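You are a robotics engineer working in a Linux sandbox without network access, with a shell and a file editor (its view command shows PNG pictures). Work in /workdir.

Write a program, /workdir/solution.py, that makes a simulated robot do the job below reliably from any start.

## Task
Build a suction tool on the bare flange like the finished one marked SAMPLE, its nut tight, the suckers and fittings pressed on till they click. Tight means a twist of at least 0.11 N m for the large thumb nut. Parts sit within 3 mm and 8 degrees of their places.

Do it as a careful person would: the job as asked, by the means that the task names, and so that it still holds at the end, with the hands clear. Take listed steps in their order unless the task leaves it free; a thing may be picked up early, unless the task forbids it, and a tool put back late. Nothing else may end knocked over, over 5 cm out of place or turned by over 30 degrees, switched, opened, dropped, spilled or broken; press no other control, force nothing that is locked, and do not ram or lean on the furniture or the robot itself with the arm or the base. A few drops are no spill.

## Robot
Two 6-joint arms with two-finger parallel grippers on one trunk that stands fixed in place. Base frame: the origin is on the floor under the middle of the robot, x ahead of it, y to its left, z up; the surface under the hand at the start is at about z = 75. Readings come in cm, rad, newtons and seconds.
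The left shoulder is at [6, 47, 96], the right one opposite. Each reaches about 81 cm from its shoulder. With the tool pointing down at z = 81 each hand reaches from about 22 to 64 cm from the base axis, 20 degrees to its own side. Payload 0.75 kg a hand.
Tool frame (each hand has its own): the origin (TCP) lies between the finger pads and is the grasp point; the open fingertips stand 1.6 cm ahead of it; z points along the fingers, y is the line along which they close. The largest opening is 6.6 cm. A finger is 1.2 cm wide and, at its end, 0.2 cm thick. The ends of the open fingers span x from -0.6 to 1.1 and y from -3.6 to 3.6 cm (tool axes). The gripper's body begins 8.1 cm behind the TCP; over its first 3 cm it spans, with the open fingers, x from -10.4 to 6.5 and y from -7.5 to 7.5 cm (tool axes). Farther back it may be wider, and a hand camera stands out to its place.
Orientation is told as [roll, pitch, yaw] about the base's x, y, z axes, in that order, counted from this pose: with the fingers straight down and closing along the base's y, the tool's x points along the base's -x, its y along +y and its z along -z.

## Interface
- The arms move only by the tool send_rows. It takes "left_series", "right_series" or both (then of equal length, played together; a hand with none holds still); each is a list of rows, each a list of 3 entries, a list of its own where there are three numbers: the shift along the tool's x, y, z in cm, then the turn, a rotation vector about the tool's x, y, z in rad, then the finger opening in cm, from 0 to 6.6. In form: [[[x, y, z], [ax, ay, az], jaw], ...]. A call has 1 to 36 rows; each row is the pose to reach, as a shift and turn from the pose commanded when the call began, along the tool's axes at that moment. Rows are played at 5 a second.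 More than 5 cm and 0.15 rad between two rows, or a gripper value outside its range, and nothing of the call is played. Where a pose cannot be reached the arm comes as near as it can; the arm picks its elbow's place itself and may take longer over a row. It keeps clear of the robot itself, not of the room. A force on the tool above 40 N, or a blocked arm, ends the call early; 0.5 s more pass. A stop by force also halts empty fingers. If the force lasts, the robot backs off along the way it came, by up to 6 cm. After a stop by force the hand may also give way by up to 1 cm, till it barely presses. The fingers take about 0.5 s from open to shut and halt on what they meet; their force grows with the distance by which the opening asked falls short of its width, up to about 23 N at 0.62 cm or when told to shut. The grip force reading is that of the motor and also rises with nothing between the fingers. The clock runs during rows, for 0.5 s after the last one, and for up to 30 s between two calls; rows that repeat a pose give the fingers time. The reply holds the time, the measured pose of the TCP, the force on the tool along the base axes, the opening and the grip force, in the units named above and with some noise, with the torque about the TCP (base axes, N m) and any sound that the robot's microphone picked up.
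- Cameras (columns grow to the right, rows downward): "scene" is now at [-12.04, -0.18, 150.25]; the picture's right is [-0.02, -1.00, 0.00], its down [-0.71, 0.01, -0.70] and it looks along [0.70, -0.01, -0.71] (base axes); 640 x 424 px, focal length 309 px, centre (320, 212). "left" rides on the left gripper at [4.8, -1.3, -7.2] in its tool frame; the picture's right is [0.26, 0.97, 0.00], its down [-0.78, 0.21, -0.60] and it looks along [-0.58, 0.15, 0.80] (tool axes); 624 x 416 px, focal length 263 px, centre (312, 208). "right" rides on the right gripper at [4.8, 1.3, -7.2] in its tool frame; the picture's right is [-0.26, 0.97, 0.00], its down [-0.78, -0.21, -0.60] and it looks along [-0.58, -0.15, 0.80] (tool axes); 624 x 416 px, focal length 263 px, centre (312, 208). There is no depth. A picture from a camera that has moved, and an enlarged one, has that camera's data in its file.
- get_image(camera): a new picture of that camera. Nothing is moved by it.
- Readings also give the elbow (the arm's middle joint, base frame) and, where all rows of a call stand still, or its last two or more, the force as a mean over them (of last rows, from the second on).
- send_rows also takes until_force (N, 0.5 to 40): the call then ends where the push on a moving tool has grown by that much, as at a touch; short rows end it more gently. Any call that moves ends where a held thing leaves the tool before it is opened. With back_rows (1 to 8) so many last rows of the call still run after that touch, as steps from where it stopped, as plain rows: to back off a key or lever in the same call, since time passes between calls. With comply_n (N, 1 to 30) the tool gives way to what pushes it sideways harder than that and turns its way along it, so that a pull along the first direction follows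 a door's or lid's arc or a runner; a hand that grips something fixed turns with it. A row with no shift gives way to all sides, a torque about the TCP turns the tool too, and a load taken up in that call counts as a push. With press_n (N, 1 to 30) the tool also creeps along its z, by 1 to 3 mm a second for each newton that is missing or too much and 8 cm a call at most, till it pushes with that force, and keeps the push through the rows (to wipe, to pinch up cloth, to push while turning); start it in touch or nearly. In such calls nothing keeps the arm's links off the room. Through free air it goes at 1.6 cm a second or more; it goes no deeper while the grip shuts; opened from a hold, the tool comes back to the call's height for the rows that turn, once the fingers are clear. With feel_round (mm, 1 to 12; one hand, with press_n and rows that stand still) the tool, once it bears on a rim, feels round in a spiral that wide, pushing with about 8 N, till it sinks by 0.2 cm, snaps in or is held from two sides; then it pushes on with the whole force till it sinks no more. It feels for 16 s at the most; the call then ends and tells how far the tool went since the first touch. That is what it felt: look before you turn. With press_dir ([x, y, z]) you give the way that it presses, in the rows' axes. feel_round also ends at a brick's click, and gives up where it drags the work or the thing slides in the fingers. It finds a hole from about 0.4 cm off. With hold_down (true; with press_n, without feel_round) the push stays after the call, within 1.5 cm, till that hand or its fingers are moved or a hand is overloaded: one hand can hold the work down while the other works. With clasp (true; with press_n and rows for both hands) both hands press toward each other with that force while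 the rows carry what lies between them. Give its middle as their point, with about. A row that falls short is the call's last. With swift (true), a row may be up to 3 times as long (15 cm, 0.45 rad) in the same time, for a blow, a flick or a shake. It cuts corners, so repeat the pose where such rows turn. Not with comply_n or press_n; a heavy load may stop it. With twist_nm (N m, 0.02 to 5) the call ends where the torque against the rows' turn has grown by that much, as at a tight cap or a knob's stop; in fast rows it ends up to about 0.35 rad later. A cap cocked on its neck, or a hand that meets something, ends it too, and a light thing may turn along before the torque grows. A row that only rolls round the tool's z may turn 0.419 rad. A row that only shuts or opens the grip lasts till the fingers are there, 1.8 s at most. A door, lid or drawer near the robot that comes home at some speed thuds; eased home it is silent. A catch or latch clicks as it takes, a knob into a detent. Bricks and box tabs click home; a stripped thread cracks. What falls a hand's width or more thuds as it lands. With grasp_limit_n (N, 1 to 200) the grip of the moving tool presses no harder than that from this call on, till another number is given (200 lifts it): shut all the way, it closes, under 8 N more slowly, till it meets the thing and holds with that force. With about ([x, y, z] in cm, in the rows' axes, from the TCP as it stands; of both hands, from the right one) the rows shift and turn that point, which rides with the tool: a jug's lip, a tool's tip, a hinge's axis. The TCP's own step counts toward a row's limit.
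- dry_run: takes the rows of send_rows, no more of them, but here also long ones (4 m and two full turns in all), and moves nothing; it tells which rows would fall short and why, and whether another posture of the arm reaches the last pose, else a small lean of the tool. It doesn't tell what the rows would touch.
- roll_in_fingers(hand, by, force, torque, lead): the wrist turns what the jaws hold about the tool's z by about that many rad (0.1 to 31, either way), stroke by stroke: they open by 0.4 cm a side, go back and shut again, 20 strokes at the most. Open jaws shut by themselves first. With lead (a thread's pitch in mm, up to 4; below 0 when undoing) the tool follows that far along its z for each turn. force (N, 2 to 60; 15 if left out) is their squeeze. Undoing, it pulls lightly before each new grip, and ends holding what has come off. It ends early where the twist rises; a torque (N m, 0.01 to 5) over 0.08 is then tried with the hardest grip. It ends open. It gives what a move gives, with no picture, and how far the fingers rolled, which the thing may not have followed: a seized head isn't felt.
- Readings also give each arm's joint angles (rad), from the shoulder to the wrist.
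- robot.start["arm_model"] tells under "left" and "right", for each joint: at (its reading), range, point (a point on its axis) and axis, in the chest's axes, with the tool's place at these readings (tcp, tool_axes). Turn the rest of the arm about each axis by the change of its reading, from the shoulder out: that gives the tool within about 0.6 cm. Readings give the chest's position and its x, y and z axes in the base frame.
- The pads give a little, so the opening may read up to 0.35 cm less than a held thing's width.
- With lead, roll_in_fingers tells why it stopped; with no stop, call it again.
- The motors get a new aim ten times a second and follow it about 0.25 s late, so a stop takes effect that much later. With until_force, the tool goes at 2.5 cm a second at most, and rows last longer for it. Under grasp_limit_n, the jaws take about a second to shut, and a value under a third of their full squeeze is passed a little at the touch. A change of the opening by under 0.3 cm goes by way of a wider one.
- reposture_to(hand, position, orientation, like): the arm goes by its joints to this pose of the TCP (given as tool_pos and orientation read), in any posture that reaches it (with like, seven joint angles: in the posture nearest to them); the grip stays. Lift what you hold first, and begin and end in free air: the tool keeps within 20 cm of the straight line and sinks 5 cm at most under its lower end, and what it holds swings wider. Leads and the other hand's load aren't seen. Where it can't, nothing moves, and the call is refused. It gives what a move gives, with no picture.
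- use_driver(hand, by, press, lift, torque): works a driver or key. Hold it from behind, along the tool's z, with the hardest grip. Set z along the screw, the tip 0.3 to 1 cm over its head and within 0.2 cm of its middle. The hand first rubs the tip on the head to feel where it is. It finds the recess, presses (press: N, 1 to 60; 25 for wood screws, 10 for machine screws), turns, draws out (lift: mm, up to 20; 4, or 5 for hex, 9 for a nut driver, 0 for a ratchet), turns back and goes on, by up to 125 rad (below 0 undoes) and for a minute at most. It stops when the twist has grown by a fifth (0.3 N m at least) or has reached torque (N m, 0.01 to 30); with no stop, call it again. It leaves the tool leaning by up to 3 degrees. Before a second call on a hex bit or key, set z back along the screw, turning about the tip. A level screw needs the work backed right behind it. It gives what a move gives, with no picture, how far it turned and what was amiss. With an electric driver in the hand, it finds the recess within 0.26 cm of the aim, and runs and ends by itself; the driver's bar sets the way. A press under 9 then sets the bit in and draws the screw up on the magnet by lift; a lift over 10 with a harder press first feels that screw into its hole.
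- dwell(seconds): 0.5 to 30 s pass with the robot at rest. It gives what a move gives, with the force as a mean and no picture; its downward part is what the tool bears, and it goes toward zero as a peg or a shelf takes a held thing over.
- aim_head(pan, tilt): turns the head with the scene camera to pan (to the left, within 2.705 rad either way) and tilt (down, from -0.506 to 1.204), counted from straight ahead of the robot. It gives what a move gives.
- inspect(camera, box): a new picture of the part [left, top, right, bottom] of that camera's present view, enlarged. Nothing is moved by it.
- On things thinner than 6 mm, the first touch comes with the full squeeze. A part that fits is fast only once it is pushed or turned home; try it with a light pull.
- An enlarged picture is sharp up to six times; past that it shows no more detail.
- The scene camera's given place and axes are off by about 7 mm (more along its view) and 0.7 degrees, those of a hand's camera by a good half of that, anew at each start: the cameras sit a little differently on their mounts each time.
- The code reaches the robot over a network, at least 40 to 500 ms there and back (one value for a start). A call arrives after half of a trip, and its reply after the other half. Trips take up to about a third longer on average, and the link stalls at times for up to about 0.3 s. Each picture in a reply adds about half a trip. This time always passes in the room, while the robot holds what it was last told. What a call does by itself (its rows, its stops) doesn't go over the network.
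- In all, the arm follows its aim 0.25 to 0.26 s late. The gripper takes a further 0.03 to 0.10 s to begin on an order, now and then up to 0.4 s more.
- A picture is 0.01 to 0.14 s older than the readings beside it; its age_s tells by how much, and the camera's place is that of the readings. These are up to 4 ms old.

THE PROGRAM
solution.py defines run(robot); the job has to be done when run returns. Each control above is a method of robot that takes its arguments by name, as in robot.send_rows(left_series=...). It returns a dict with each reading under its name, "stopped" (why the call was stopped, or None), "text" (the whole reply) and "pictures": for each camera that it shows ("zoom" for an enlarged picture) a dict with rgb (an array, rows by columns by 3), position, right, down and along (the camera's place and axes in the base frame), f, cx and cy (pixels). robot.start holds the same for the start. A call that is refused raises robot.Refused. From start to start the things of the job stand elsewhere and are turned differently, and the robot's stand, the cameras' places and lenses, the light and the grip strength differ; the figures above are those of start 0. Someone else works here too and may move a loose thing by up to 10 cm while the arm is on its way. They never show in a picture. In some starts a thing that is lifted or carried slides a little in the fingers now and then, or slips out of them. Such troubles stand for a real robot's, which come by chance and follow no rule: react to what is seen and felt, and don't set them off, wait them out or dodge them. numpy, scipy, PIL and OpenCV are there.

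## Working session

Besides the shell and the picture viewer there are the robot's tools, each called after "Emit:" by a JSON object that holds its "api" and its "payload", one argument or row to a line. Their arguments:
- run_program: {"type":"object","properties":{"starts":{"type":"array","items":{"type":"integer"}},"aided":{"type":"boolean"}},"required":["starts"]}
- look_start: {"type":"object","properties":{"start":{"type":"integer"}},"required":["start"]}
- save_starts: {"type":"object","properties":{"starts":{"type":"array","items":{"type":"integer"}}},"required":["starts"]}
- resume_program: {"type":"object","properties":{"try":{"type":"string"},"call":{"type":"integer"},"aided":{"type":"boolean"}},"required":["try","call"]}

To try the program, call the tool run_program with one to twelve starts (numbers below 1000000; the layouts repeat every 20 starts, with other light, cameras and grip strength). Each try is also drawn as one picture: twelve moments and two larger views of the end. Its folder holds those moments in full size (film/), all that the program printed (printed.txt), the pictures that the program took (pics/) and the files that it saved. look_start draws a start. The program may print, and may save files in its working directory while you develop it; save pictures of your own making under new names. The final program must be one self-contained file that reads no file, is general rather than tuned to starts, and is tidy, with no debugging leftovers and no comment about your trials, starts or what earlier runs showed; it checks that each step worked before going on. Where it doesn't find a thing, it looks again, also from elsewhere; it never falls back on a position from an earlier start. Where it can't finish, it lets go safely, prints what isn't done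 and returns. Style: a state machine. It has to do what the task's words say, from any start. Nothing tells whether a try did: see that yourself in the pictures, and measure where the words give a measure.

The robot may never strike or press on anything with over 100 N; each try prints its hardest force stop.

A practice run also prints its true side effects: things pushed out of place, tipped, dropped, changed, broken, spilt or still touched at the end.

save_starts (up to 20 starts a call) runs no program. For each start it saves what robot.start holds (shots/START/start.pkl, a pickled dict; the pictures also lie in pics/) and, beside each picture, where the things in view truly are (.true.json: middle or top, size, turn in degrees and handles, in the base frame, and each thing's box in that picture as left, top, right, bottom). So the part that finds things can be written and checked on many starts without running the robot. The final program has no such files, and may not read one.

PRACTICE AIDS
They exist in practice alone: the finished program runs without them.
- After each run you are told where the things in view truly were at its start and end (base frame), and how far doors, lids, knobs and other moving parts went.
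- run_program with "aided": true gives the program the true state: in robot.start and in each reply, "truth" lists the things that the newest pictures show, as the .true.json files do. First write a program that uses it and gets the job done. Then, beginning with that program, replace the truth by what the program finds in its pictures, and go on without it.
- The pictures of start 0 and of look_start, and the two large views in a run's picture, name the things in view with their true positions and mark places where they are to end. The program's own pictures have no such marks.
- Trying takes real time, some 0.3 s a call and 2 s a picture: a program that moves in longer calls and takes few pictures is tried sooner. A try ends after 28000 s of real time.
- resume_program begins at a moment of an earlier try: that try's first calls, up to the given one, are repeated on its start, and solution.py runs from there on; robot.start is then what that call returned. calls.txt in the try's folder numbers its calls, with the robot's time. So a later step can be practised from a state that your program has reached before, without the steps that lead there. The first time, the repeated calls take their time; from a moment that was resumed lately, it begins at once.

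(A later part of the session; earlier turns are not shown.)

View /workdir/runs/054_start229/film.png

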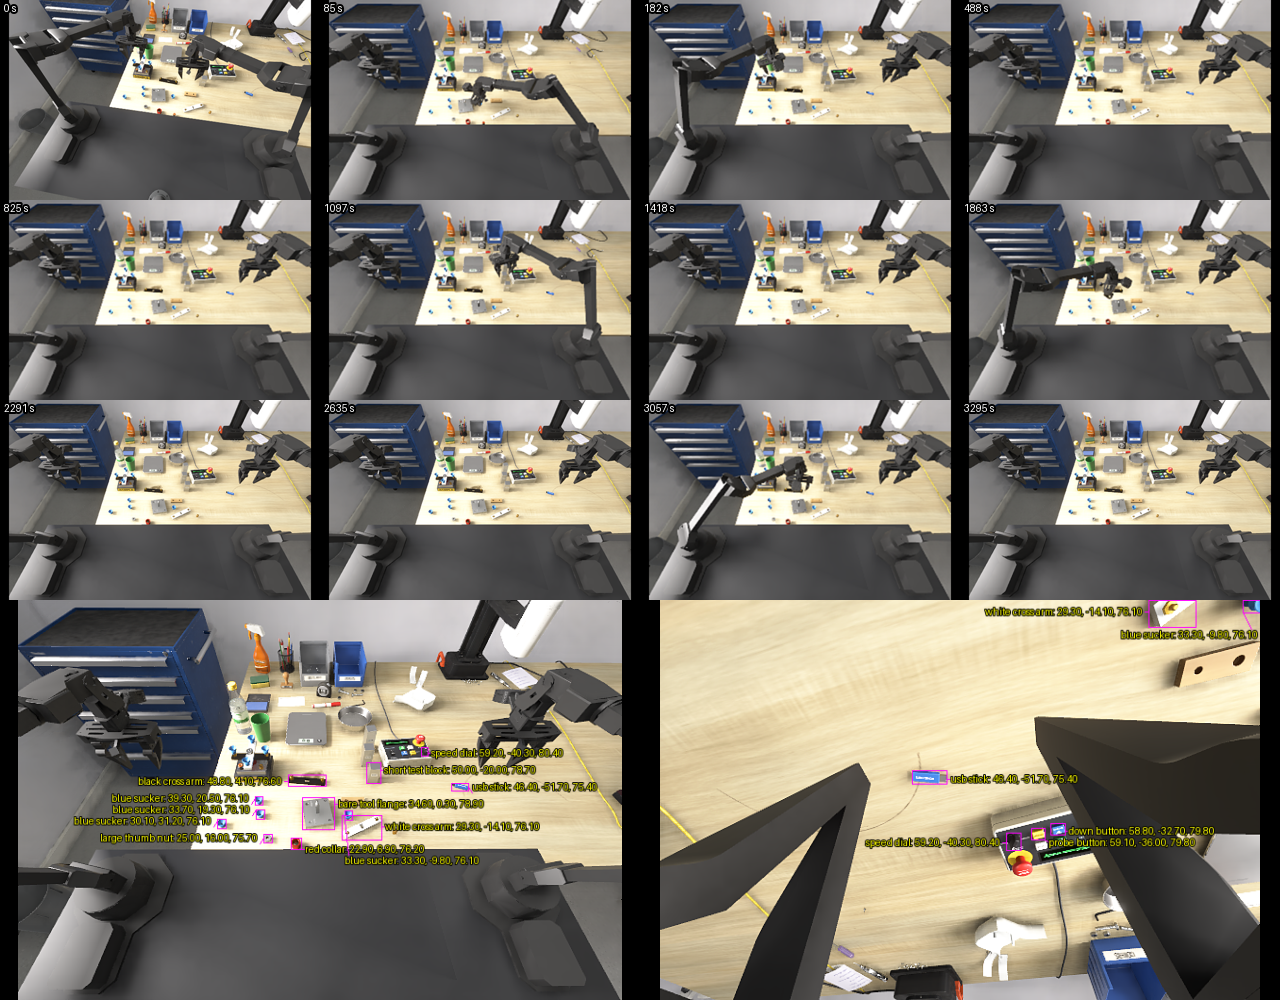

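```bash
cd /workdir; cat src/g_job.py | head -420
```

```text
# ---------------------------------------------------------------- the job

SEEN = 0.4            # the share of its edges that a thing has to show
ENTERED = 0.22        # how deep a part has to be to have found its hole or pin
TIGHT = 0.11          # the least twist on the nut, in N m
TWIST_SPARE = 0.1     # how much more one grip has to show; several grips in a row need less
BUMP = 22             # the force, in N, that ends a move through what should be free air
PATIENCE = 120        # how many states one step may take


class State(Enum):
    SURVEY = auto()
    SEARCH = auto()
    CALIBRATE = auto()
    PLAN = auto()
    EXAMINE = auto()
    PICK = auto()
    PUT_DOWN = auto()
    SEAT = auto()
    PRESS = auto()
    CHECK = auto()
    TIGHTEN = auto()
    INSPECT = auto()
    RECOVER = auto()
    FINISH = auto()
    END = auto()


class Job:
    """The state machine. Each state is the method of that name, and gives the next state."""

    def __init__(self, robot):
        self.robot = robot
        self.hands = [Hand(robot, side) for side in ("left", "right")]
        self.hand = self.hands[0]  # the one at work
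        self.bench = Bench()
        self.transfer = None
        self.holding = False
        self.picked_at = None
        self.pending = None  # the step whose part is on the flange but not known to be home
        self.suspect = None  # the part that is to be examined
        self.setbacks = 0    # since the last pick
        self.redone = Counter()

    def run(self, state=State.SURVEY):
        spent = Counter()
        while state is not State.END:
            stage = len(self.bench.done) + self.bench.tight
            spent[stage] += 1
            if spent[stage] > PATIENCE:
                state = State.FINISH
            try:
                state = getattr(self, state.name.lower())()
            except (Setback, self.robot.Refused) as trouble:
                print(f"{state.name}: {trouble}")
                self.setbacks += 1
                spent[stage] += 5
                state = State.RECOVER

    # states

    def survey(self):
        for hand in self.hands:
            self.withdraw(hand)
        self.robot.aim_head(pan=0, tilt=0.95)
        whole = Picture(self.robot.get_image(camera="scene")["pictures"]["scene"])
        boxes = [zoom_box(whole, lifted(rectangle(15, 18) + [x, y], BENCH), 1) for x in (30, 55) for y in (30, 0, -30)]
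        survey = Survey([Picture(self.robot.inspect(camera="scene", box=box)["pictures"]["zoom"]) for box in boxes])
        bench = self.bench
        if bench.flange:
            bench.flange, bench.flange_was = None, bench.flange.frame
        if not self.holding:
            bench.sample, bench.loose = None, []
        bench.take_stock(survey)
        if not self.holding:
            bench.clutter = Relief(heights=survey.clutter())
            for thing in bench.loose:
                thing.doubtful |= self.setbacks > 0 and self.transfer is not None and thing.kind is self.transfer.thing.kind
        return State.PLAN

    def search(self):
        """Looks with the hands' cameras for what the head camera has missed: over the bench, then at the flange."""
        bench = self.bench
        for hand in self.hands:
            self.take_turn(hand)
            side = np.sign(hand.shoulder[1])
            for x, y, heading in ((30, 8, -0.3), (44, 14, -0.4), (36, 26, 0.3), (46, 16, -2.6)):
                self.travel(hand, pose([x, side * y, 96], tool_axes(side * heading, -0.1)), OPEN)
                bench.take_stock(Survey([hand.look()]))
                if not bench.missing:
                    return State.PLAN
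        if bench.flange and self.take_turn(self.nearest_hand(bench.flange)).calibrated:
            for _ in self.views_of(bench.flange.position, 11.5, 5, (0.8, -0.8, -2.3, 2.3)):
                bench.search_flange(self.sight(bench.flange, 1.2))
                if not bench.missing:
                    return State.PLAN
        bench.mirages = []
        raise Setback(f"the {bench.missing.name} is nowhere to be seen")

    def calibrate(self):
        hand = self.take_turn(next(hand for hand in self.hands if not hand.calibrated))
        flange = Thing(FLANGE, self.bench.flange.shape, self.bench.flange.frame)
        outward, sightings, mounts = hand.toward(flange.position), [], []
        for turn, lean, height, back in ((0, 0, 15, 3), (0.9, 0, 12, 0), (0, 0.45, 12, 10), (-0.9, 0, 12, 0), (0, 0, 11.5, 2)):
            place = flange.position + height * UP - back * level(outward + turn) - 2 * level(outward)
            self.travel(hand, pose(place, tool_axes(outward + turn, lean)), OPEN, rest=2)
            if len(mounts) < 2:
                mounts.append(calibrate_camera(hand))
                hand.mount = max(mounts, key=lambda mount: mount[0])[1]
            picture = hand.look(flange.corners, 1 if sightings else 2)
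            found = fit([picture], flange.shape, flange.frame, [1.2, 1.2, 0.6, 0.05, 0.05, 0.07],
                        pose(flange.position + 2 * UP))
            if found.share < SEEN:
                raise Setback("the flange is not where it was seen")
            sightings.append((hand.joints, hand.reading, inv(picture.frame) @ found.frame))
            hand.zero, offset, flange.frame = calibrate_joints(hand, sightings, flange.frame)
        hand.mount, hand.calibrated = offset @ hand.mount, True
        hand.shift_origin(self.bench.flange.position * [1, 1, 0] - flange.position * [1, 1, 0])
        return State.PLAN

    def plan(self):
        bench = self.bench
        if self.pending and bench.flange:
            return State.CHECK
        if NUT_ON in bench.done and bench.flange and not bench.tight:
            return State.TIGHTEN
        if bench.missing:
            return State.SEARCH
        if not all(hand.calibrated for hand in self.hands):
            return State.CALIBRATE
        if not bench.next_steps:
            return State.INSPECT
        if self.holding:
            self.adopt(self.plan_for_held())
            return State.SEAT if self.transfer.step else State.PUT_DOWN
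        self.suspect = next((thing for thing in bench.parts(bench.next_steps[0].kind) if thing.doubtful), None)
        if self.suspect is None:
            transfer = self.plan_work_place() or self.plan_step()
            if not transfer.thing.doubtful:
                self.adopt(transfer)
                return State.PICK
            self.suspect = transfer.thing
        return State.EXAMINE

    def examine(self):
        """Looks at a part from two sides, to see whether it is there and how it lies."""
        thing = self.suspect
        self.bench.mirages.append(thing)
        self.take_turn(self.nearest_hand(thing))
        pictures = [self.look_at(thing, 2.5) for _ in self.views_of(thing.middle, 4, 2)]
        pictures.sort(key=lambda picture: -len(picture.visible_edges(thing.shape, thing.frame)[0]))
        share, frame = self.bench.best_rest(thing, pictures)
        others = [other for other in self.bench.loose if not other.doubtful]
        taken = any(norm(other.middle - apply(frame, thing.kind.middle)) < 1.5 for other in others)
        if taken or share < SEEN:
            return State.SURVEY
        if self.setbacks < 2:
            self.bench.mirages.remove(thing)
        thing.frame, thing.doubtful = frame, False
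        return State.PLAN

    def pick(self):
        transfer, thing = self.transfer, self.transfer.thing
        hand = self.take_turn(transfer.hand)
        thing.frame = transfer.start
        self.travel(hand, shifted(drawn_back(thing.frame @ transfer.grasp, 2.2), 2.8 * UP), transfer.width + PICK_SPARE)
        self.sight(thing, 0.7)
        hand.move(drawn_back(thing.frame @ transfer.grasp, 2.2), stride=1.5, until_force=BUMP)
        self.sight(thing, 0.15)
        goal = shifted(thing.frame @ transfer.grasp, hand.SETTLE * UP)
        hand.move(drawn_back(goal, 0.6), stride=0.8, until_force=BUMP)
        hand.move(goal, stride=0.4)
        hand.line_up(apply(goal, FINGERTIP), goal, 0.15)
        held = inv(hand.frame) @ thing.frame
        transfer.grasp = inv(shifted(held, apply(held, thing.kind.grip * UP) * [0, -1, 0]))
        hand.grip(thing.kind, transfer.width)
        self.holding, self.picked_at, self.setbacks, hand.clicked = True, thing.frame, 0, False
        self.bench.mirages = []
        if self.pending:
            return State.SEAT
        hand.rise(1.8, stride=0.6)
        self.sight_held()
        return State.PLAN

    def put_down(self):
        thing = self.transfer.thing
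        self.travel(self.hand, self.goal(1.5))
        with suppress(Setback):
            self.sight_held()
        self.hand.move(self.goal(0.7), stride=1)
        self.hand.move(self.goal(-0.45), stride=0.25, push=0)
        if self.height > 0.6:
            self.bench.clutter = Relief([(thing.shape, self.transfer.end)], self.bench.clutter.heights)
            raise Setback(f"something lies under the {thing.kind.name}")
        self.release()
        thing.doubtful = not thing.upright
        if not thing.doubtful:
            self.sight(thing, 0.3)
        return State.PLAN

    def seat(self):
        step = self.transfer.step
        if not self.pending:
            self.travel(self.hand, self.goal(step.gates[0] + 2.5))
        self.sight_seat(0.6)
        for gate in step.gates:
            if self.height > gate - ENTERED and not any(self.enter(gate) for _ in range(4)):
                raise Setback(f"the {step.kind.name} does not find its way on")
        return State.PRESS

    def press(self):
        step = self.pending = self.transfer.step
        if not step.clicks:
            self.lower_home()
        elif not self.click_home():
            self.pending = None
            raise Setback(f"the {step.kind.name} does not click home")
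        elif step.kind is SUCKER:
            self.set_upright()
        self.release(push=4 if step.kind in (HOSE_FITTING, SILENCER) else 0)
        return self.completed() if step.clicks and self.hand.clicked else State.CHECK

    def check(self):
        """Sees where on the flange the last part has come to rest, and takes it again unless it is home."""
        step, flange, frame = self.pending, self.bench.flange, None
        for found in (self.find_on_flange(step) for _ in self.views_of_flange()):
            if found.share > SEEN:
                frame = found.frame
                if step.clicks:
                    break
                if step.is_seated(inv(flange.frame) @ frame):
                    return self.completed()
        if frame is None:
            self.pending = None
            return State.SURVEY
        self.transfer = Planner(self.bench, self.hands, Thing(step.kind, step.kind.shape, frame)).in_place(step)
        return State.PICK

    def tighten(self):
        """Turns the nut grip by grip, pushing harder if the flange turns along and less if the fingers slip."""
        hand, flange = self.take_turn(self.nearest_hand(self.bench.flange)), self.bench.flange
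        opening = NUT.width + 2

        def over_stud(height):
            axes = tool_axes(hand.toward(flange.position) + hand.ROLL)
            return tool_at(apply(flange.frame, height * UP), axes, FINGERTIP * [0.45, 0, 1])

        self.travel(hand, over_stud(STUD_TOP + 3), opening)
        self.sight(flange, 0.6)
        hand.move(over_stud(STUD_TOP + 1), stride=1)
        friction = hand.wrist_friction()
        seated, twist, margin, push = False, 0.0, TWIST_SPARE, 9
        for _ in range(18):
            before = flange.frame
            hand.roll_to(-hand.ROLL)
            self.sight(flange, 0.25)
            if seated:
                turned_along = abs(spin(inv(before) @ flange.frame)) > 0.35
                push = np.clip(push + (2 if turned_along else -2.5), 3, 12)
            height = self.nut_height()
            gap, goal = height - NUT_HOME[2, 3], over_stud(height + 0.55)
            hand.move(goal, stride=0.4)
            hand.line_up(apply(goal, FINGERTIP), goal, 0.12)
            hand.grip(NUT)
            seated = twist > TIGHT / 2 or self.run_nut_down(gap, friction)
            twist = self.nip_nut(friction, TIGHT + margin, push) if seated else 0.0
            hand.let_go(opening)
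            if twist > TIGHT + margin:
                hand.rise(3.5, push=0)
                self.bench.tight = True
                self.bench.rebuild()
                self.sight(flange, 0.6)
                return State.PLAN
            if twist > TIGHT and gap < PITCH:
                margin /= 2
        raise Setback("the nut does not get tight")

    def inspect(self):
        """Looks the finished tool over, and takes up again any step whose part isn't there or leans."""
        bench = self.bench
        self.take_turn(self.nearest_hand(bench.flange))
        sightings = {step: [] for step in bench.done if step.clicks}
        for _ in self.views_of_flange():
            picture = self.sight(bench.flange, 0.4)
            for step, fits in sightings.items():
                lean = 0.15 if step.kind is SUCKER else 0.02
                fits.append(self.fit_on_flange(picture, step, [0.06, 0.06, 0.07, lean, lean, 1e-4]))
        for step, fits in sightings.items():
            weights = [one.matched * (one.share > SEEN) for one in fits]
            lean = norm(np.average([one.frame[:2, 2] for one in fits], 0, weights)) if any(weights) else np.inf
            if lean > 0.1 + 0.03 * self.redone[step]:
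                print(f"INSPECT: the {step.name} does not look right")
                bench.done.remove(step)
                bench.rebuild()
                self.redone[step] += 1
                self.pending = step
                return State.CHECK
        return State.FINISH

    def recover(self):
        hand = self.hand
        if self.holding and (self.pending or not hand.holds or not self.comes_off()):
            self.release()
        elif not self.holding and hand.jaw == 0:
            hand.let_go(hand.opening + RELEASE_SPARE)
        if self.setbacks > 2:
            self.pending = None
        hand.rise(2, stride=0.5)
        hand.untwist()
        return State.PLAN if self.holding and self.transfer.thing is self.bench.flange else State.SURVEY

    def finish(self):
        for _ in range(3):
            with suppress(Setback, self.robot.Refused):
                if self.holding:
                    self.transfer = self.plan_put_down()
                    self.put_down()
                for hand in self.hands:
                    self.withdraw(hand)
        left = [step.name for step in STEPS if step not in self.bench.done] + ["nut tightened"] * (not self.bench.tight)
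        print("Not done: " + ", ".join(left) if left else "The suction tool is built.")
        return State.END

    # planning

    def adopt(self, transfer):
        if not np.isfinite(transfer.cost):
            raise Setback(f"no hand can move the {transfer.thing.kind.name}")
        self.transfer = transfer

    def completed(self):
        self.bench.done.append(self.pending)
        self.bench.rebuild()
        self.pending = None
        return State.PLAN

    def nearest_hand(self, thing):
        return min(self.hands, key=lambda hand: norm(thing.position - hand.shoulder))

    def plan_work_place(self):
        """The next transfer that readies the work place, if one is needed."""
        bench = self.bench
        hemmed = [thing for thing in bench.parts(bench.next_steps[0].kind) if norm(thing.position - bench.flange.position) < 10
                  and Planner(bench, self.hands, thing).at_start.min() > 1.5 * Planner.DETOUR]
        if bench.tight and not hemmed:
            return None
        place, blockers = bench.work_place(self.hands, hemmed)
        if blockers:
            keep_free = self.bench.flange.frame if place is None else place
            return Planner(self.bench, self.hands, blockers[0]).to_free_spot(self.hands, keep_free)
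        return None if place is None else Planner(self.bench, self.hands, self.bench.flange).to_frame(place)

    def plan_step(self):
        """Pairs the next parts with their seats and begins with the hardest pair."""
        steps, flange = self.bench.next_steps, self.bench.flange.frame
        planners = [Planner(self.bench, self.hands, thing) for thing in self.bench.parts(steps[0].kind)]
        transfers = [[planner.to_seat(step, flange) for step in steps] for planner in planners]
        costs = np.array([[min(transfer.cost, 30) for transfer in row] for row in transfers])
        row, column = max(zip(*linear_sum_assignment(costs)), key=lambda pair: costs[pair])
        options = [transfers[row][column]]
        if options[0].cost > 1.5 * Planner.DETOUR:
            options.append(planners[row].to_free_spot(self.hands, flange))
        return min(options, key=lambda transfer: transfer.cost)

    def plan_for_held(self):
        """Goes on with the grasp as it has turned out; after trouble, puts the thing down for a new grasp."""
        transfer, flange = self.transfer, self.bench.flange.frame
        planner = Planner(self.bench, self.hands, transfer.thing, transfer)
        onward = planner.to_seat(transfer.step, flange) if transfer.step else planner.to_frame(transfer.end)
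        return onward if np.isfinite(onward.cost) and self.setbacks < (2 if transfer.step else 1) else self.plan_put_down()

    def plan_put_down(self):
        """Takes the held thing to a free spot, or else back to where it came from."""
        planner = Planner(self.bench, self.hands, self.transfer.thing, self.transfer)
        if self.bench.flange not in (None, planner.thing):
            transfer = planner.to_free_spot(self.hands, self.bench.flange.frame)
            if np.isfinite(transfer.cost):
                return transfer
        return planner.to_frame(self.picked_at)

    # moving

    def travel(self, hand, goal, opening=None, rest=1):
        """Takes the hand over everything on the way, and as far down to the goal as is clear.

        A load is carried low until it has to climb, so that it would not fall far.
        """
        load = self.transfer.thing if self.holding and hand is self.transfer.hand else None
        points = gripper_points(max(hand.opening, opening or 0))
        if load:
            points = np.vstack([points, apply(inv(self.transfer.grasp), np.vstack(load.shape.points))])
        elif opening:
            hand.jaw = opening
        way = np.array([hand.frame] + hand.path(hand.frame, hand.within_reach(goal), 2.0))
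        overlaps = [relief.overlap(apply_each(way, points)) for relief in (self.bench.relief(load), self.bench.clutter)]
        clear = way[:, 2, 3] + np.maximum(*overlaps)[:, -1] + 1.8
        low = hand.frame[2, 3] + 2.5
        climb = np.argmax(clear > low) - 1 if load else 0
        corners = [shifted(frame, (low - frame[2, 3]) * UP) for frame in way[[0, climb]] if climb > 0]
        for frame, height in ((corners[-1] if corners else way[0], clear.max()), (goal, clear.max()), (goal, clear[-1])):
            corners.append(shifted(frame, max(height - frame[2, 3], 0) * UP))
        hand.move(*corners, rest=rest)

    def withdraw(self, hand):
        if self.holding and hand is self.transfer.hand:
            self.travel(hand, pose([36, 24 * np.sign(hand.shoulder[1]), BENCH + 8], tool_axes(0)))
            self.transfer.thing.frame = self.held_frame
        elif norm(hand.frame[:3, 3] - hand.home[:3, 3]) > 4:
            self.travel(hand, hand.home, rest=0)

    def take_turn(self, hand):
        self.withdraw(next(other for other in self.hands if other is not hand))
        self.hand = hand
        return hand

    @property
    def held_frame(self):
        return self.transfer.hand.frame @ inv(self.transfer.grasp)

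    @property
```

```bash
cd /workdir; sed -n 420,700p src/g_job.py; cat src/d_survey.py
```

```text
    @property
    def height(self):
        """How far the held thing is above the end of its transfer."""
        return self.held_frame[2, 3] - self.transfer.end[2, 3]

    def askew(self, lean):
        """Whether the held part leans by more than this, or has gone down beside its seat."""
        miss = inv(self.transfer.end) @ self.held_frame
        return tilt(miss) > lean or norm(miss[:2, 3]) > 0.6 or miss[2, 3] < -0.7

    def goal(self, height):
        return shifted(self.transfer.end @ self.transfer.grasp, height * UP)

    def enter(self, gate):
        """Lines the held part up over a hole or a pin and eases it on."""
        hand = self.hand
        hand.move(self.goal(gate + 0.5), stride=1)
        self.sight_seat(0.12)
        hand.line_up(self.transfer.end[:3, 3] + gate * UP, self.goal(gate), 0.09)
        hand.rise(gate - 0.45 - self.height, stride=0.25, push=0)
        for push, radius in ((1.5, 0.2), (2.5, 0.35), (3.5, 0.5)):
            if self.has_entered(gate):
                return True
            if self.askew(0.13):
                return False
            hand.rise(-0.05, push=push)
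            if self.height > gate - ENTERED:
                self.wiggle(radius)
        return self.has_entered(gate)

    def has_entered(self, gate):
        if self.height < gate - ENTERED:
            self.sight_seat(0.15)
        return self.hand.clicked or self.height < gate - ENTERED and not self.askew(0.13)

    def wiggle(self, radius, above=0.0):
        """Rubs round with the held part, drawing the point so far above its foot over the seat."""
        turn = 0 if self.transfer.thing.kind.round else 0.15 * radius
        self.hand.wiggle(apply(self.held_frame, above * UP), apply(self.transfer.end, above * UP), radius, turn)

    def lower_home(self):
        """Lowers a loosely fitting part to its seat, pushing and rubbing where it catches."""
        for push in (0, 2, 4, 7):
            self.hand.rise(-self.height - 0.1, stride=0.3, push=push, rest=3)
            self.sight_seat(0.15)
            if self.height < 0.12:
                return
            self.wiggle(0.2, self.transfer.thing.kind.grip + 0.6)

    def click_home(self):
        """True once the part is fast: its click has been heard, or it has stood a light pull."""
        for _ in range(3):
            if not self.push_home():
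                return False
            if self.hand.clicked or self.holds_fast():
                return True
        return False

    def push_home(self):
        """Pushes harder step by step, keeping the part square on its seat. False if it gets off the seat."""
        hand, top = self.hand, self.transfer.thing.kind.grip + 0.6
        for push in (1, 5, 8, 10, 12, 15):
            if not hand.clicked:
                hand.line_up(apply(self.transfer.end, (self.height + top) * UP), self.goal(self.height), 0.12, True)
            if not hand.clicked:
                hand.rise(-self.height - 0.1, stride=0.3, push=push, rest=3)
            if hand.clicked:
                return True
            self.sight_seat(0.15)
            if self.askew(0.4 if self.height < 0.35 else 0.2):
                return False
            if self.askew(0.08):
                hand.relax()
                hand.move(self.goal(max(self.height, 0.25)), stride=0.3, push=0)
            elif self.height < 0.35 and self.fingers_bear():
                self.grip_higher()
            elif self.height > 0.4:
                self.wiggle(0.2, top)
            elif push > 11:
                break
        return True

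    def set_upright(self):
        """Rights a sucker that has clicked home, since it stays at any lean that it is left with."""
        hand = self.hand
        for _ in range(3):
            hand.relax(push=2)
            self.sight_seat(0.15)
            if not self.askew(0.05):
                return
            hand.move(self.goal(self.height), stride=0.3, push=2)
            hand.line_up(apply(self.transfer.end, 2 * SUCKER.middle), self.goal(self.height), 0.06, True)

    def holds_fast(self):
        """A light pull, under which a part that has clicked home tips the flange instead of leaving its seat."""
        hand = self.hand
        hand.clicked = True
        hand.relax()
        before = hand.frame
        hand.rise(0.3, stride=0.15, push=-2.5, rest=2)
        self.sight_seat(0.15, tipped=True)
        if self.height > 0.45:
            hand.clicked = False
        else:
            hand.move(before, stride=0.15, push=2, rest=3)
            self.sight_seat(0.15, tipped=True)
        return hand.clicked

    def comes_off(self):
        """Draws the held part off its seat, if it is on it. False if the flange comes along; it is then set down."""
        hand, transfer = self.hand, self.transfer
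        while transfer.step and self.height < transfer.step.gates[0] and norm((self.held_frame - transfer.end)[:2, 3]) < 1:
            before, height = hand.frame, self.height
            hand.rise(0.8, stride=0.2, push=-1, rest=2)
            with suppress(Setback):
                self.sight_seat(0.15, tipped=True)
            if self.height < max(height + 0.3, 0.45):
                hand.move(before, stride=0.2, push=2, rest=3)
                return False
        return True

    def fingers_bear(self):
        """Whether the fingertips are down on the work."""
        fingers = apply(self.hand.frame, gripper_points(self.hand.opening))
        return self.bench.relief(self.transfer.thing).overlap(fingers)[0] > -0.15

    def grip_higher(self):
        """Takes a part that stands in its seat anew, so that the fingertips cannot bear on the work."""
        hand, thing = self.hand, self.transfer.thing
        thing.frame, goal = self.held_frame, shifted(hand.frame, 0.35 * UP)
        hand.let_go(thing.kind.width + 0.6)
        hand.move(goal, stride=0.3)
        hand.line_up(apply(goal, FINGERTIP), goal, 0.08)
        hand.grip(thing.kind)
        self.transfer.grasp = inv(thing.frame) @ hand.frame

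    def release(self, push=0.0):
        thing = self.transfer.thing
        thing.frame = self.held_frame
        self.hand.let_go(self.transfer.width + RELEASE_SPARE, push)
        self.holding, self.pending = False, self.transfer.step
        if self.pending and thing in self.bench.loose:
            self.bench.loose.remove(thing)
        self.hand.move(drawn_back(self.hand.frame, 3), stride=0.8)

    def run_nut_down(self, gap, friction):
        """One stroke, which feels for the seat when the gap is small. True if the twist has begun to rise."""
        hand, near = self.hand, gap < 2.5 * PITCH
        hand.relax(push=5)
        while hand.rolled < hand.ROLL - 0.1:
            hand.roll_to(min(hand.rolled + 0.35, hand.ROLL) if near else hand.ROLL)
            if near and hand.twist - friction > 0.8 * TIGHT and hand.mean_twist() - friction > 0.85 * TIGHT:
                return True
        return False

    def nip_nut(self, friction, enough, push):
        """Turns on in small steps, pressing the flange to the bench. Gives the greatest mean twist of two steps."""
        hand = self.hand
        twists, greatest = [hand.mean_twist() - friction], 0.0
        hand.relax(push)
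        while len(twists) < 8 and greatest < enough and hand.rolled < hand.ROLL + 0.1:
            hand.roll_to(hand.rolled + 0.09)
            twists.append(hand.mean_twist() - friction)
            greatest = max(greatest, np.mean(twists[-2:]))
        return greatest

    # looking

    def look_at(self, thing, margin):
        picture = self.hand.look(thing.corners, margin)
        if self.holding:
            self.transfer.thing.frame = self.held_frame
        picture.blockers += [body for body in self.bench.bodies(thing) if norm(body[1][:3, 3] - thing.position) < 14]
        return picture

    def sight(self, thing, spread, tipped=False):
        """Measures a thing on the bench anew, whose place is known to within spread."""
        picture = self.look_at(thing, 0.3 + 2.5 * spread)
        standing = thing.kind.round and abs(thing.frame[2, 2]) > 0.9
        turn = 1e-4 if standing else 0.4 * spread if thing.kind.round else 0.02 + 0.1 * spread
        rise, lean = (0.3, 0.05) if tipped else (0.15, 0.01) if thing is self.bench.flange else (0.06, 0.004)
        for shift, turn in ((spread, turn), (0.8, 4 * turn)):
            found = fit([picture], thing.shape, thing.frame, [shift, shift, rise, lean, lean, turn])
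            if found.share > SEEN and norm(found.frame[:3, 3] - thing.position) < 2.5:
                thing.frame = found.frame
                return picture
        raise Setback(f"the {thing.kind.name} is not where it was seen")

    def sight_held(self):
        """Measures how the thing sits in the fingers. The farther it seems to have slid, the better it has to match."""
        thing, hand = self.transfer.thing, self.hand
        if not hand.holds:
            raise Setback(f"the {thing.kind.name} is no longer in the fingers")
        thing.frame = self.held_frame
        picture = hand.look(thing.corners, 0.8)
        axes = (thing.frame if thing.kind.round else hand.frame)[:3, :3]
        pivot, fits = pose(apply(hand.frame, FINGERTIP - thing.kind.depth * UP), axes), []

        def merit(one):
            return one.share - 0.12 * norm((one.frame @ inv(thing.frame) @ pivot - pivot)[:3, 3])

        for slide, swing in ((0.15, 0.06), (0.5, 0.2), (0.6, 0.6)):
            cant = 0.03 if hand.width == thing.kind.width else swing
            spread = [slide, 0.08, slide, cant, swing, 1e-4 if thing.kind.round else 0.03]
            fits.append(fit([picture], thing.shape, self.held_frame, spread, pivot))
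            found = max(fits, key=merit)
            if found.share > 0.65:
                break
        if merit(found) < SEEN:
            raise Setback(f"the {thing.kind.name} cannot be made out in the fingers")
        self.transfer.grasp = inv(found.frame) @ hand.frame

    def sight_seat(self, spread, tipped=False):
        """Measures both the held part and its seat."""
        transfer, step, flange = self.transfer, self.transfer.step, self.bench.flange
        self.sight_held()
        picture = self.sight(flange, spread, tipped)
        seat = flange.frame @ step.seat
        if step.carrier:
            carrier = self.fit_on_flange(picture, step.carrier, [0.04, 0.04, 0.04, 0.01, 0.01, 0.03])
            if carrier.share > SEEN:
                seat = carrier.frame @ inv(step.carrier.seat) @ step.seat
        transfer.end = min(seat @ step.kind.symmetries, key=lambda end: abs(spin(inv(end) @ transfer.end)))

    def fit_on_flange(self, picture, step, spread, height=0.0):
        flange = self.bench.flange
        others = assembly([other for other in self.bench.done if other is not step], self.bench.tight)
        picture.blockers.append((others, flange.frame))
        found = fit([picture], step.kind.shape, shifted(flange.frame @ step.seat, height * UP), spread)
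        picture.blockers.pop()
        return found

    def views_of(self, place, height, back, turns=(0.8, -0.8)):
        """Takes the hand to several views of a place, one after the other."""
        for turn in turns:
            heading = self.hand.toward(place) + turn
            self.travel(self.hand, tool_at(place + height * UP - back * level(heading), tool_axes(heading)), OPEN)
            yield

    def views_of_flange(self):
        place = self.bench.flange.position
        if norm((self.hand.frame[:3, 3] - place)[:2]) < 8:
            yield
        yield from self.views_of(place, 11.5, 5)

    def find_on_flange(self, step):
        """The best fit of this step's part at its seat or on the way there."""
        picture = self.sight(self.bench.flange, 0.4)
        spread = [0.1, 0.1, 0.25, 0.04, 0.04, 1e-4 if step.kind.round else 0.05]
        fits = [self.fit_on_flange(picture, step, spread, height) for height in (0, step.gates[-1])]
        return max(fits, key=lambda one: one.share)

    def nut_height(self):
        flange = self.bench.flange
        picture = self.hand.look(apply(flange.frame @ NUT_ON.seat, NUT.shape.corners), 1.5)
        found = self.fit_on_flange(picture, NUT_ON, [0.02, 0.02, 0.35, 0.005, 0.005, 1e-4], -0.45)
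        if found.share < SEEN:
            raise Setback("the nut cannot be made out on the stud")
        return np.clip((inv(flange.frame) @ found.frame)[2, 3], NUT_HOME[2, 3], NUT_ON.seat[2, 3])


def run(robot):
    Job(robot).run()
# ---------------------------------------------------------------- finding things on the bench

NEAR, FAR, SIDE = 12.0, 76.0, 52.0  # the part of the bench that is searched and mapped
FARTHEST = 65.0                     # how far ahead a thing can lie and still be taken
CELL = 0.2


def disc(radius):
    return cv2.getStructuringElement(cv2.MORPH_ELLIPSE, (2 * round(radius) + 1,) * 2)


def top_view(pictures, cell):
    """Pictures taken from one place, joined as if the camera looked straight down at the bench."""
    eye, size = pictures[0].eye, (round(2 * SIDE / cell), round((FAR - NEAR) / cell))
    total = np.zeros((size[1], size[0], 4), np.float32)
    view = Picture({"rgb": total[..., :3], "f": (eye[2] - BENCH) / cell, "cx": (SIDE - eye[1]) / cell,
                    "cy": (FAR - eye[0]) / cell}, pose(eye, [[0, -1, 0], [-1, 0, 0], [0, 0, -1]]),
                   pictures[0].blockers + [(ROBOT_DECK, pose())])
    for picture in pictures:
        weight = np.outer(np.hanning(picture.size[1]), np.hanning(picture.size[0]))[..., None]
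        back = picture.lens @ picture.frame[:3, :3].T @ view.frame[:3, :3] @ np.linalg.inv(view.lens)
        total += cv2.warpPerspective(np.float32(np.dstack([picture.rgb * weight, weight])), back, size,
                                     flags=cv2.INTER_LINEAR | cv2.WARP_INVERSE_MAP)
    view.rgb = np.uint8(total[..., :3] / np.maximum(total[..., 3:], 1e-9) + 0.4)
    return view


class Survey:
    """One look over the bench. Colours suggest where a thing may be, its edges decide."""

    def __init__(self, pictures):
        self.view, self.map = top_view(pictures, 0.08), top_view(pictures, CELL)
        self.known = cv2.dilate(np.uint8(self.map.rgb.max(2) == 0), disc(2))
        for shape, frame in self.view.blockers:
            self.known |= self.silhouette(shape, frame, 0.3)
        self.cells = self.map.at_height(np.stack(np.meshgrid(*map(np.arange, self.map.size)), -1), BENCH)
        self.in_reach = self.cells[..., 0] < FARTHEST
        small = cv2.resize(self.view.rgb, tuple(self.map.size), interpolation=cv2.INTER_AREA)
        tones = cv2.transform(np.log(cv2.GaussianBlur(np.float32(small), (0, 0), 0.5) + 6),
                              np.float32([[1 / 3, 1 / 3, 1 / 3], [1, -1, 0], [0, 1, -1]]))
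        wood = np.median(tones[tones[..., 0] > np.percentile(tones[..., 0], 98) - 0.5], 0)
        for _ in range(2):
            like = np.float32((abs(tones - wood) < [0.7, 0.07, 0.1]).all(2))[..., None]
            near = cv2.blur(cv2.blur(np.dstack([(tones - wood) * like, like]), (41, 41)), (41, 41))
            wood = wood + near[..., :3] / (near[..., 3:] + 0.02)
        light, red, yellow = np.moveaxis(tones - wood, 2, 0)
        warm = red + yellow
        self.wooden = ((warm > -0.12) | (small[..., 0] > 250)) & (warm < 0.7) & (light > -1.6)
        self.bare, self.dim = self.wooden & (warm < 0.22) & (light > -1.1), light < -0.3
        self.colours = {
            "blue": ramp(warm, -0.5, -0.9),
            "red": ramp(red, 0.4, 0.8) * ramp(yellow, 0.5, 0.3),
            "orange": ramp(red, 0.28, 0.4) * ramp(yellow, 0.1, 0.25) * ramp(red, 1.2, 1.0),
            "brass": ramp(yellow, 0.2, 0.42) * ramp(red, 0.45, 0.35),
            "yellow": ramp(yellow, 0.55, 0.8),
            "grey": ramp(warm, -0.07, -0.16) * ramp(warm, -0.7, -0.5) * ramp(light, -1.5, -1.1),
            "black": ramp(light, -0.9, -1.4),
            "any": np.float32(~self.bare),
        }

    def silhouette(self, shape, frame, margin=0.0):
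        mask = np.zeros_like(self.known)
        for corners in shape.solids:
            pixels = np.rint(self.map.project(apply(frame, corners)).clip(-9999, 9999))
            cv2.fillConvexPoly(mask, cv2.convexHull(np.int32(pixels)), 1)
        return cv2.dilate(mask, disc(margin / CELL))

    def note(self, shape, frame):
        """Takes a known thing out of the further search."""
        self.known |= self.silhouette(shape, frame, 0.4)
        self.view.blockers.append((shape, frame))

    @cached_property
    def edge_field(self):
        """The edges on the map, as vectors with twice the angle that they face."""
        angle, strength = self.view.gradient
        field = np.dstack([np.cos(2 * angle), np.sin(2 * angle)]) * ramp(strength, 0.1, 0.3)[..., None]
        return cv2.resize(field, tuple(self.map.size), interpolation=cv2.INTER_AREA) * (1 - self.known)[..., None]

    def outlined(self, out):
        """How well the edges round each place follow an outline, given by the distances from it."""
        rim, angle = abs(out - 0.05) < 0.17, 2 * np.arctan2(*np.gradient(out))
        return sum(cv2.filter2D(self.edge_field[..., index], -1, np.float32(part * rim / rim.sum()))
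                   for index, part in enumerate((np.cos(angle), np.sin(angle))))

    def patches(self, colour, face, count, least, skip=()):
        """The places and yaws where a face of this size stands out by its colour or, given none, by its outline."""
        reach = int((np.hypot(*face[:2]) + 1.5) / CELL)
        x, y = np.mgrid[reach:-reach - 1:-1, reach:-reach - 1:-1] * CELL
        yaws = [0.0] if face[0] == face[1] else np.linspace(0, np.pi, 24 if colour else 48, endpoint=False)
        scores = []
        for yaw in yaws:
            out = np.maximum(abs(x * np.cos(yaw) + y * np.sin(yaw)) - face[0],
                             abs(y * np.cos(yaw) - x * np.sin(yaw)) - face[1])
            inside, ring = (np.float32(mask / mask.sum()) for mask in (out < 0.01, (out > 0.5) & (out < 1.2)))
            if colour:
                score = cv2.filter2D(self.colours[colour] * (1 - self.known), -1, inside - ring)
            else:
                score = self.outlined(out if len(yaws) > 1 else np.hypot(x, y) - face[0])
            scores.append(score * ramp(cv2.filter2D(np.float32(self.bare), -1, ring), 0.15, 0.7))
        best = np.max(scores, 0) * self.in_reach
        for place in skip:
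            cv2.circle(best, np.int32(self.map.project(place)), int(1.5 / CELL), 0, -1)
        for _ in range(count):
            _, score, _, pixel = cv2.minMaxLoc(best)
            if score < least:
                return
            yield self.map.at_height(pixel, BENCH + face[2]), yaws[np.argmax([s[pixel[::-1]] for s in scores])]
            cv2.circle(best, pixel, int(1.6 * face[0] / CELL), 0, -1)

    def match(self, shape, frames, shift, turn):
        spread = [shift, shift, 0.02, 0.002, 0.002, turn]
        return max((fit([self.view], shape, frame, spread, starts=2) for frame in frames), key=lambda f: f.share)

    def find_sample(self):
        for label, yaw in self.patches("yellow", (5.5, 1.2, SAMPLE_LABEL[2]), 4, 0.04):
            frame = on_bench(label, yaw - np.pi) @ pose(SAMPLE_LABEL * [-1, -1, 0])
            found = self.match(SAMPLE, [frame], 0.6, 0.08)
            if found.share > 0.3 and found.matched > 150:
                self.note(SAMPLE, found.frame)
                return found.frame
        return None

    def find_flange(self, kind, shape, last):
        """The flange, which with the parts on it has this shape, and may have stayed at its last pose."""
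        def guesses():
            if last is not None:
                yield [levelled(last)]
            for colour, ways in (("grey", 4), (None, 4), ("any", 20)):
                for place, yaw in self.patches(colour, kind.face, 4, 0.15):
                    yield [on_bench(place, yaw + way * 2 * np.pi / ways) for way in range(ways)]

        for frames in guesses():
            found = self.match(shape, frames, 0.8, 0.12)
            found = self.match(shape, [found.frame, found.frame @ pose(axes=rot(np.pi * UP))], 0.1, 0.02)
            if found.share > 0.4:
                self.note(shape, found.frame)
                return Thing(kind, shape, found.frame)
        return None

    def find_parts(self, kind, wanted, skip):
        """Up to so many loose parts of a kind, standing or lying, away from the places to skip."""
        finds = []
        cues = list(zip(kind.colours.split(), (kind.face[2], kind.middle[2]))) + [(None, kind.face[2])] * kind.pale
        for colour, height in cues:
            for place, yaw in self.patches(colour, kind.face, wanted + 3, 0.2, skip):
                if sum(score > 0.55 and not thing.doubtful for score, thing in finds) < wanted:
                    score, thing = self.part_at(kind, place, yaw, height)
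                    others = [other.middle for _, other in finds] + skip
                    if score > 0.4 and all(norm(thing.middle - other) > 1.2 for other in others):
                        finds.append((score, thing))
        things = [thing for _, thing in sorted(finds, key=lambda find: -find[0])[:wanted]]
        for thing in things:
            self.note(kind.shape, thing.frame)
        return things

    def part_at(self, kind, place, yaw, height):
        """How likely, and in which pose, a part shows the point at this height of its axis at this place."""
        options = []
        for frames, turn in kind.ways_to_rest(place, yaw):
            marks = [apply(frame, height * UP) for frame in frames]
            frames = [shifted(frame, self.map.at_height(self.map.project(place), mark[2]) - mark)
                      for frame, mark in zip(frames, marks)]
            found = self.match(kind.shape, frames, 0.3, turn)
            fallen = tilt(found.frame) > 0.5
            score = self.likeness(kind, found) - 0.05 * fallen
            options.append((score, Thing(kind, kind.shape, found.frame, fallen or score < 0.5)))
            if score > 0.65:
                break
        return max(options, key=lambda option: option[0])

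    def likeness(self, kind, found):
        """The share of matching edges, less where the colour is missing or no bare bench lies around."""
        inside = self.silhouette(kind.shape, found.frame)
        ring = cv2.dilate(inside, disc(6)) > (cv2.dilate(inside, disc(2)) | self.known)
        if not inside.any() or not ring.any():
            return 0.0
        shade = (sum(self.colours[colour] for colour in kind.colours.split()) * (1 - self.known))[inside > 0].mean()
        return found.share * ramp(self.bare[ring].mean(), 0.1, 0.35) * max(ramp(shade, 0.02, 0.1), 0.85 * kind.pale)

    def clutter(self):
        """How high unknown things may stand on each cell of the map; cells off the bench count as taken."""
        def filled(mask, gap):
            closed = cv2.morphologyEx(np.uint8(mask) & (1 - self.known), cv2.MORPH_CLOSE, disc(gap))
            return cv2.morphologyEx(closed & (1 - self.known), cv2.MORPH_OPEN, disc(3))

        outlines = cv2.findContours(filled(self.bare, 0), cv2.RETR_EXTERNAL, cv2.CHAIN_APPROX_SIMPLE)[0]
        bench = cv2.fillConvexPoly(0 * self.known, cv2.convexHull(max(outlines, key=cv2.contourArea)), 1)
        sharp = cv2.resize(cv2.dilate(self.view.gradient[1], disc(1)), tuple(self.map.size)) > 0.13
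        tops, sides = filled(~self.wooden, 1) & bench, filled(~self.bare | self.dim | sharp, 9) & bench
        column, heights = sides.copy(), 1.2 * np.float32(filled(~self.bare, 3) & bench)
        heights[(heights == 0) & (cv2.erode(bench, disc(1.6 / CELL)) == 0)] = 0.2
        for height in range(2, 14):
            pixels = np.float32(self.map.project(self.cells + height * UP))
            column &= cv2.remap(sides, pixels, None, cv2.INTER_NEAREST)
            heights[column & cv2.remap(tops, pixels, None, cv2.INTER_NEAREST) > 0] = height
        heights[self.cells[..., 0] < ROBOT_DECK.corners[:, 0].max()] = 11
        return heights
```

```bash
cd /workdir; ls runs/054_start229/pics | grep png | head -70 | tr '\n' ' '; cat dev.py | head -80; cat stub.py; cat resume_std.py
```

```text
000_left.png 000_right.png 000_scene.png 005_scene.png 006_zoom.png 007_zoom.png 008_zoom.png 009_zoom.png 010_zoom.png 011_zoom.png 014_left.png 015_zoom.png 017_left.png 019_zoom.png 021_zoom.png 024_zoom.png 026_zoom.png 031_right.png 032_zoom.png 034_right.png 035_zoom.png 038_zoom.png 041_zoom.png 043_zoom.png 046_zoom.png 048_zoom.png 055_zoom.png 057_zoom.png 064_zoom.png 069_zoom.png 071_zoom.png 077_zoom.png 080_zoom.png 087_zoom.png 090_zoom.png 095_scene.png 096_zoom.png 097_zoom.png 098_zoom.png 099_zoom.png 100_zoom.png 101_zoom.png 104_left.png 106_left.png 109_left.png 112_left.png 116_right.png 118_right.png 121_right.png 123_right.png 127_zoom.png 129_zoom.png 133_scene.png 134_zoom.png 135_zoom.png 136_zoom.png 137_zoom.png 138_zoom.png 139_zoom.png 142_left.png 144_left.png 146_left.png 149_left.png 153_right.png 155_right.png 157_right.png 160_right.png 163_zoom.png 167_zoom.png 169_zoom.png """dev harness: logging, checkpoints and resume around core.py"""
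import sys,os,time,pickle,traceback,io,json,builtins,shutil
import numpy as np,cv2
cv2.setNumThreads(1)
import core
from core import *
from rec import Rec
import rec
np.set_printoptions(precision=2,suppress=True,linewidth=200)
LOG=open('dev.txt','w'); N=[0]; LAST={}; TRUTH=[]; T0=time.time(); PICS=[0]
MUTE=[0]; RNG=np.random.default_rng()
def log(*a): print(*[round(float(x),2) if isinstance(x,(float,np.floating)) else x for x in a],file=LOG,flush=True)
NAMES={'flange':'flange','hose fitting':'hose','silencer':'silencer','red collar':'collar','black cross arm':'black cross','white cross arm':'white cross','thumb nut':'nut','sucker':'sucker'}
def tr(name,near=None):
    ts=[t for t in TRUTH if NAMES[name] in t['name']]
    if not ts: return ''
    t=min(ts,key=lambda t:0 if near is None else norm(np.array(t['centre'])-near))
    return 'TRUE %s %s z%.1f tilt%s yaw%s'%(name[:3],t['centre'][:2],t['foot_top_z'][0],t['tilt'],t['yaw'])
class R(Rec):
    def __getattr__(s,name):
        g=Rec.__getattr__(s,name)
        def f(**kw):
            N[0]+=1
            if time.time()-T0>5000: raise RuntimeError('dev time limit')
            r=g(**kw)
            if 'clock' in r: LAST.update(r)
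            if 'snap' in str(r.get('heard')) and RNG.random()<MUTE[0]: r=dict(r,heard=None); log('PRINT',N[0],'MUTED')
            if r.get('truth'): TRUTH[:]=r['truth']
            if r.get('pictures'): PICS[0]+=1
            x={k:v for k,v in r.items() if not k.startswith(('left_','right_','chest','head','text','truth','pictures','clock','taken','stops so','stopped in')) and 'allow a turn' not in k and v}
            if x and name=='send_rows': log('      !!',N[0],str(x)[:300])
            return r
        return f
SHARED={f'{n}':v for n,v in vars(core).items() if isinstance(v,Kind)}
SHARED.update({f'step{i}':s for i,s in enumerate(STEPS)}); SHARED.update({n+'shape':v.shape for n,v in list(SHARED.items()) if isinstance(v,Kind)})
class P(pickle.Pickler):
    def persistent_id(s,o):
        if isinstance(o,Rec): return 'robot'
        if isinstance(o,Relief): return ('relief',cv2.imencode('.png',np.uint8(o.layers[...,0].clip(0)*5))[1].tobytes())
        if isinstance(o,(Kind,Step,Shape)): return next((n for n,v in SHARED.items() if v is o),None)
def load_job(path,robot=None):
    class U(pickle.Unpickler):
        def persistent_load(s,i):
            if i=='robot': return robot
            if i[0]=='relief': return Relief(heights=np.float32(cv2.imdecode(np.frombuffer(i[1],np.uint8),0))/5)
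            return SHARED[i]
    return U(open(path,'rb')).load()
def hook(cls,name,before=None,after=None):
    if not hasattr(cls,name): return
    f=getattr(cls,name)
    def g(*a,**k):
        if before: before(*a,**k)
        r=f(*a,**k)
        if after: after(r,*a,**k)
        return r
    setattr(cls,name,g)
SH=[]
def shares():
    s=' '.join('%.2f/%d'%x for x in SH[-4:]); SH.clear(); return s
hook(core,'fit',after=lambda r,*a,**k:SH.append((r.share,r.seen)))
def enter_state(name):
    def f(j):
        os.makedirs('ck',exist_ok=True); P(open(f'ck/{N[0]}_{name}.pkl','wb')).dump(j)
        t=j.transfer; x=''
        if name in('pick','seat','put_down','tip_back'):
            tool=(t.start if name=='pick' else t.end)@t.grasp
            x='%s %s cost %.1f lean %.0f head %.0f %s -> %s %s'%(t.hand.side,t.thing.kind.name,t.cost,np.degrees(np.arccos(-tool[2,2].clip(-1,1))),np.degrees(wrap(bearing(-tool[:3,0])-t.hand.toward(tool[:3,3]))),t.start[:3,3],t.end[:3,3],t.step.name if t.step else '')
        if name!='plan': log('==',name.upper(),'call',N[0],'t',LAST.get('clock'),'real',int(time.time()-T0),x)
    return f
for s in State:
    if s is not State.END: hook(Job,s.name.lower(),before=enter_state(s.name.lower()))
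def deg(f): return np.degrees(np.r_[f[:2,2],bearing(f[:3,0])])
hook(Bench,'take_stock',after=lambda r,b,s:(SH.clear(),log('  stock',b.sample is not None,[(t.kind.name[:5],t.position[:2].round(1).tolist())+((int(np.degrees(tilt(t.frame))),) if tilt(t.frame)>.1 else ()) for t in [b.flange]+b.loose if t])))
hook(core,'calibrate_joints',after=lambda r,*a:log('  cal',shares(),np.degrees(r[0]),r[2][:2,3]))
hook(Hand,'shift_origin',before=lambda h,by:log('  origin',by,tr('flange')))
for cls in (Job,getattr(core,'Worker',None)):
  if cls is None or (cls is Job and hasattr(core,'Worker')): continue
  hook(cls,'sight',after=lambda r,j,t,s,*a,**k:log('  sight',N[0],t.kind.name[:6],shares(),t.position,deg(t.frame),tr(t.kind.name,t.position)) if not j.holding else None)
  def held(r,j):
    g=inv(j.transfer.grasp); k=j.transfer.thing.kind
import sys,os; os.environ['OMP_NUM_THREADS']='1'; os.environ['OPENBLAS_NUM_THREADS']='1'; sys.path.insert(0,'/workdir')
from dev import run
from dev import *
import dev,glob
def go(robot,now):
    run,call=open('/workdir/resume.txt').read().split()[:2]
    ck=sorted(glob.glob(f'/workdir/runs/{run}/ck/{call}_*.pkl'),key=os.path.getmtime)[0]; ck=os.path.basename(ck)[:-4]
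    j=resumed(robot,now,run,ck)
    if j.transfer and not hasattr(j.transfer,'width'):
        j.transfer.width=j.transfer.thing.kind.width
        for h in j.hands: h.width=j.transfer.width
    j.run(State[ck.split('_',1)[1].upper()])
```

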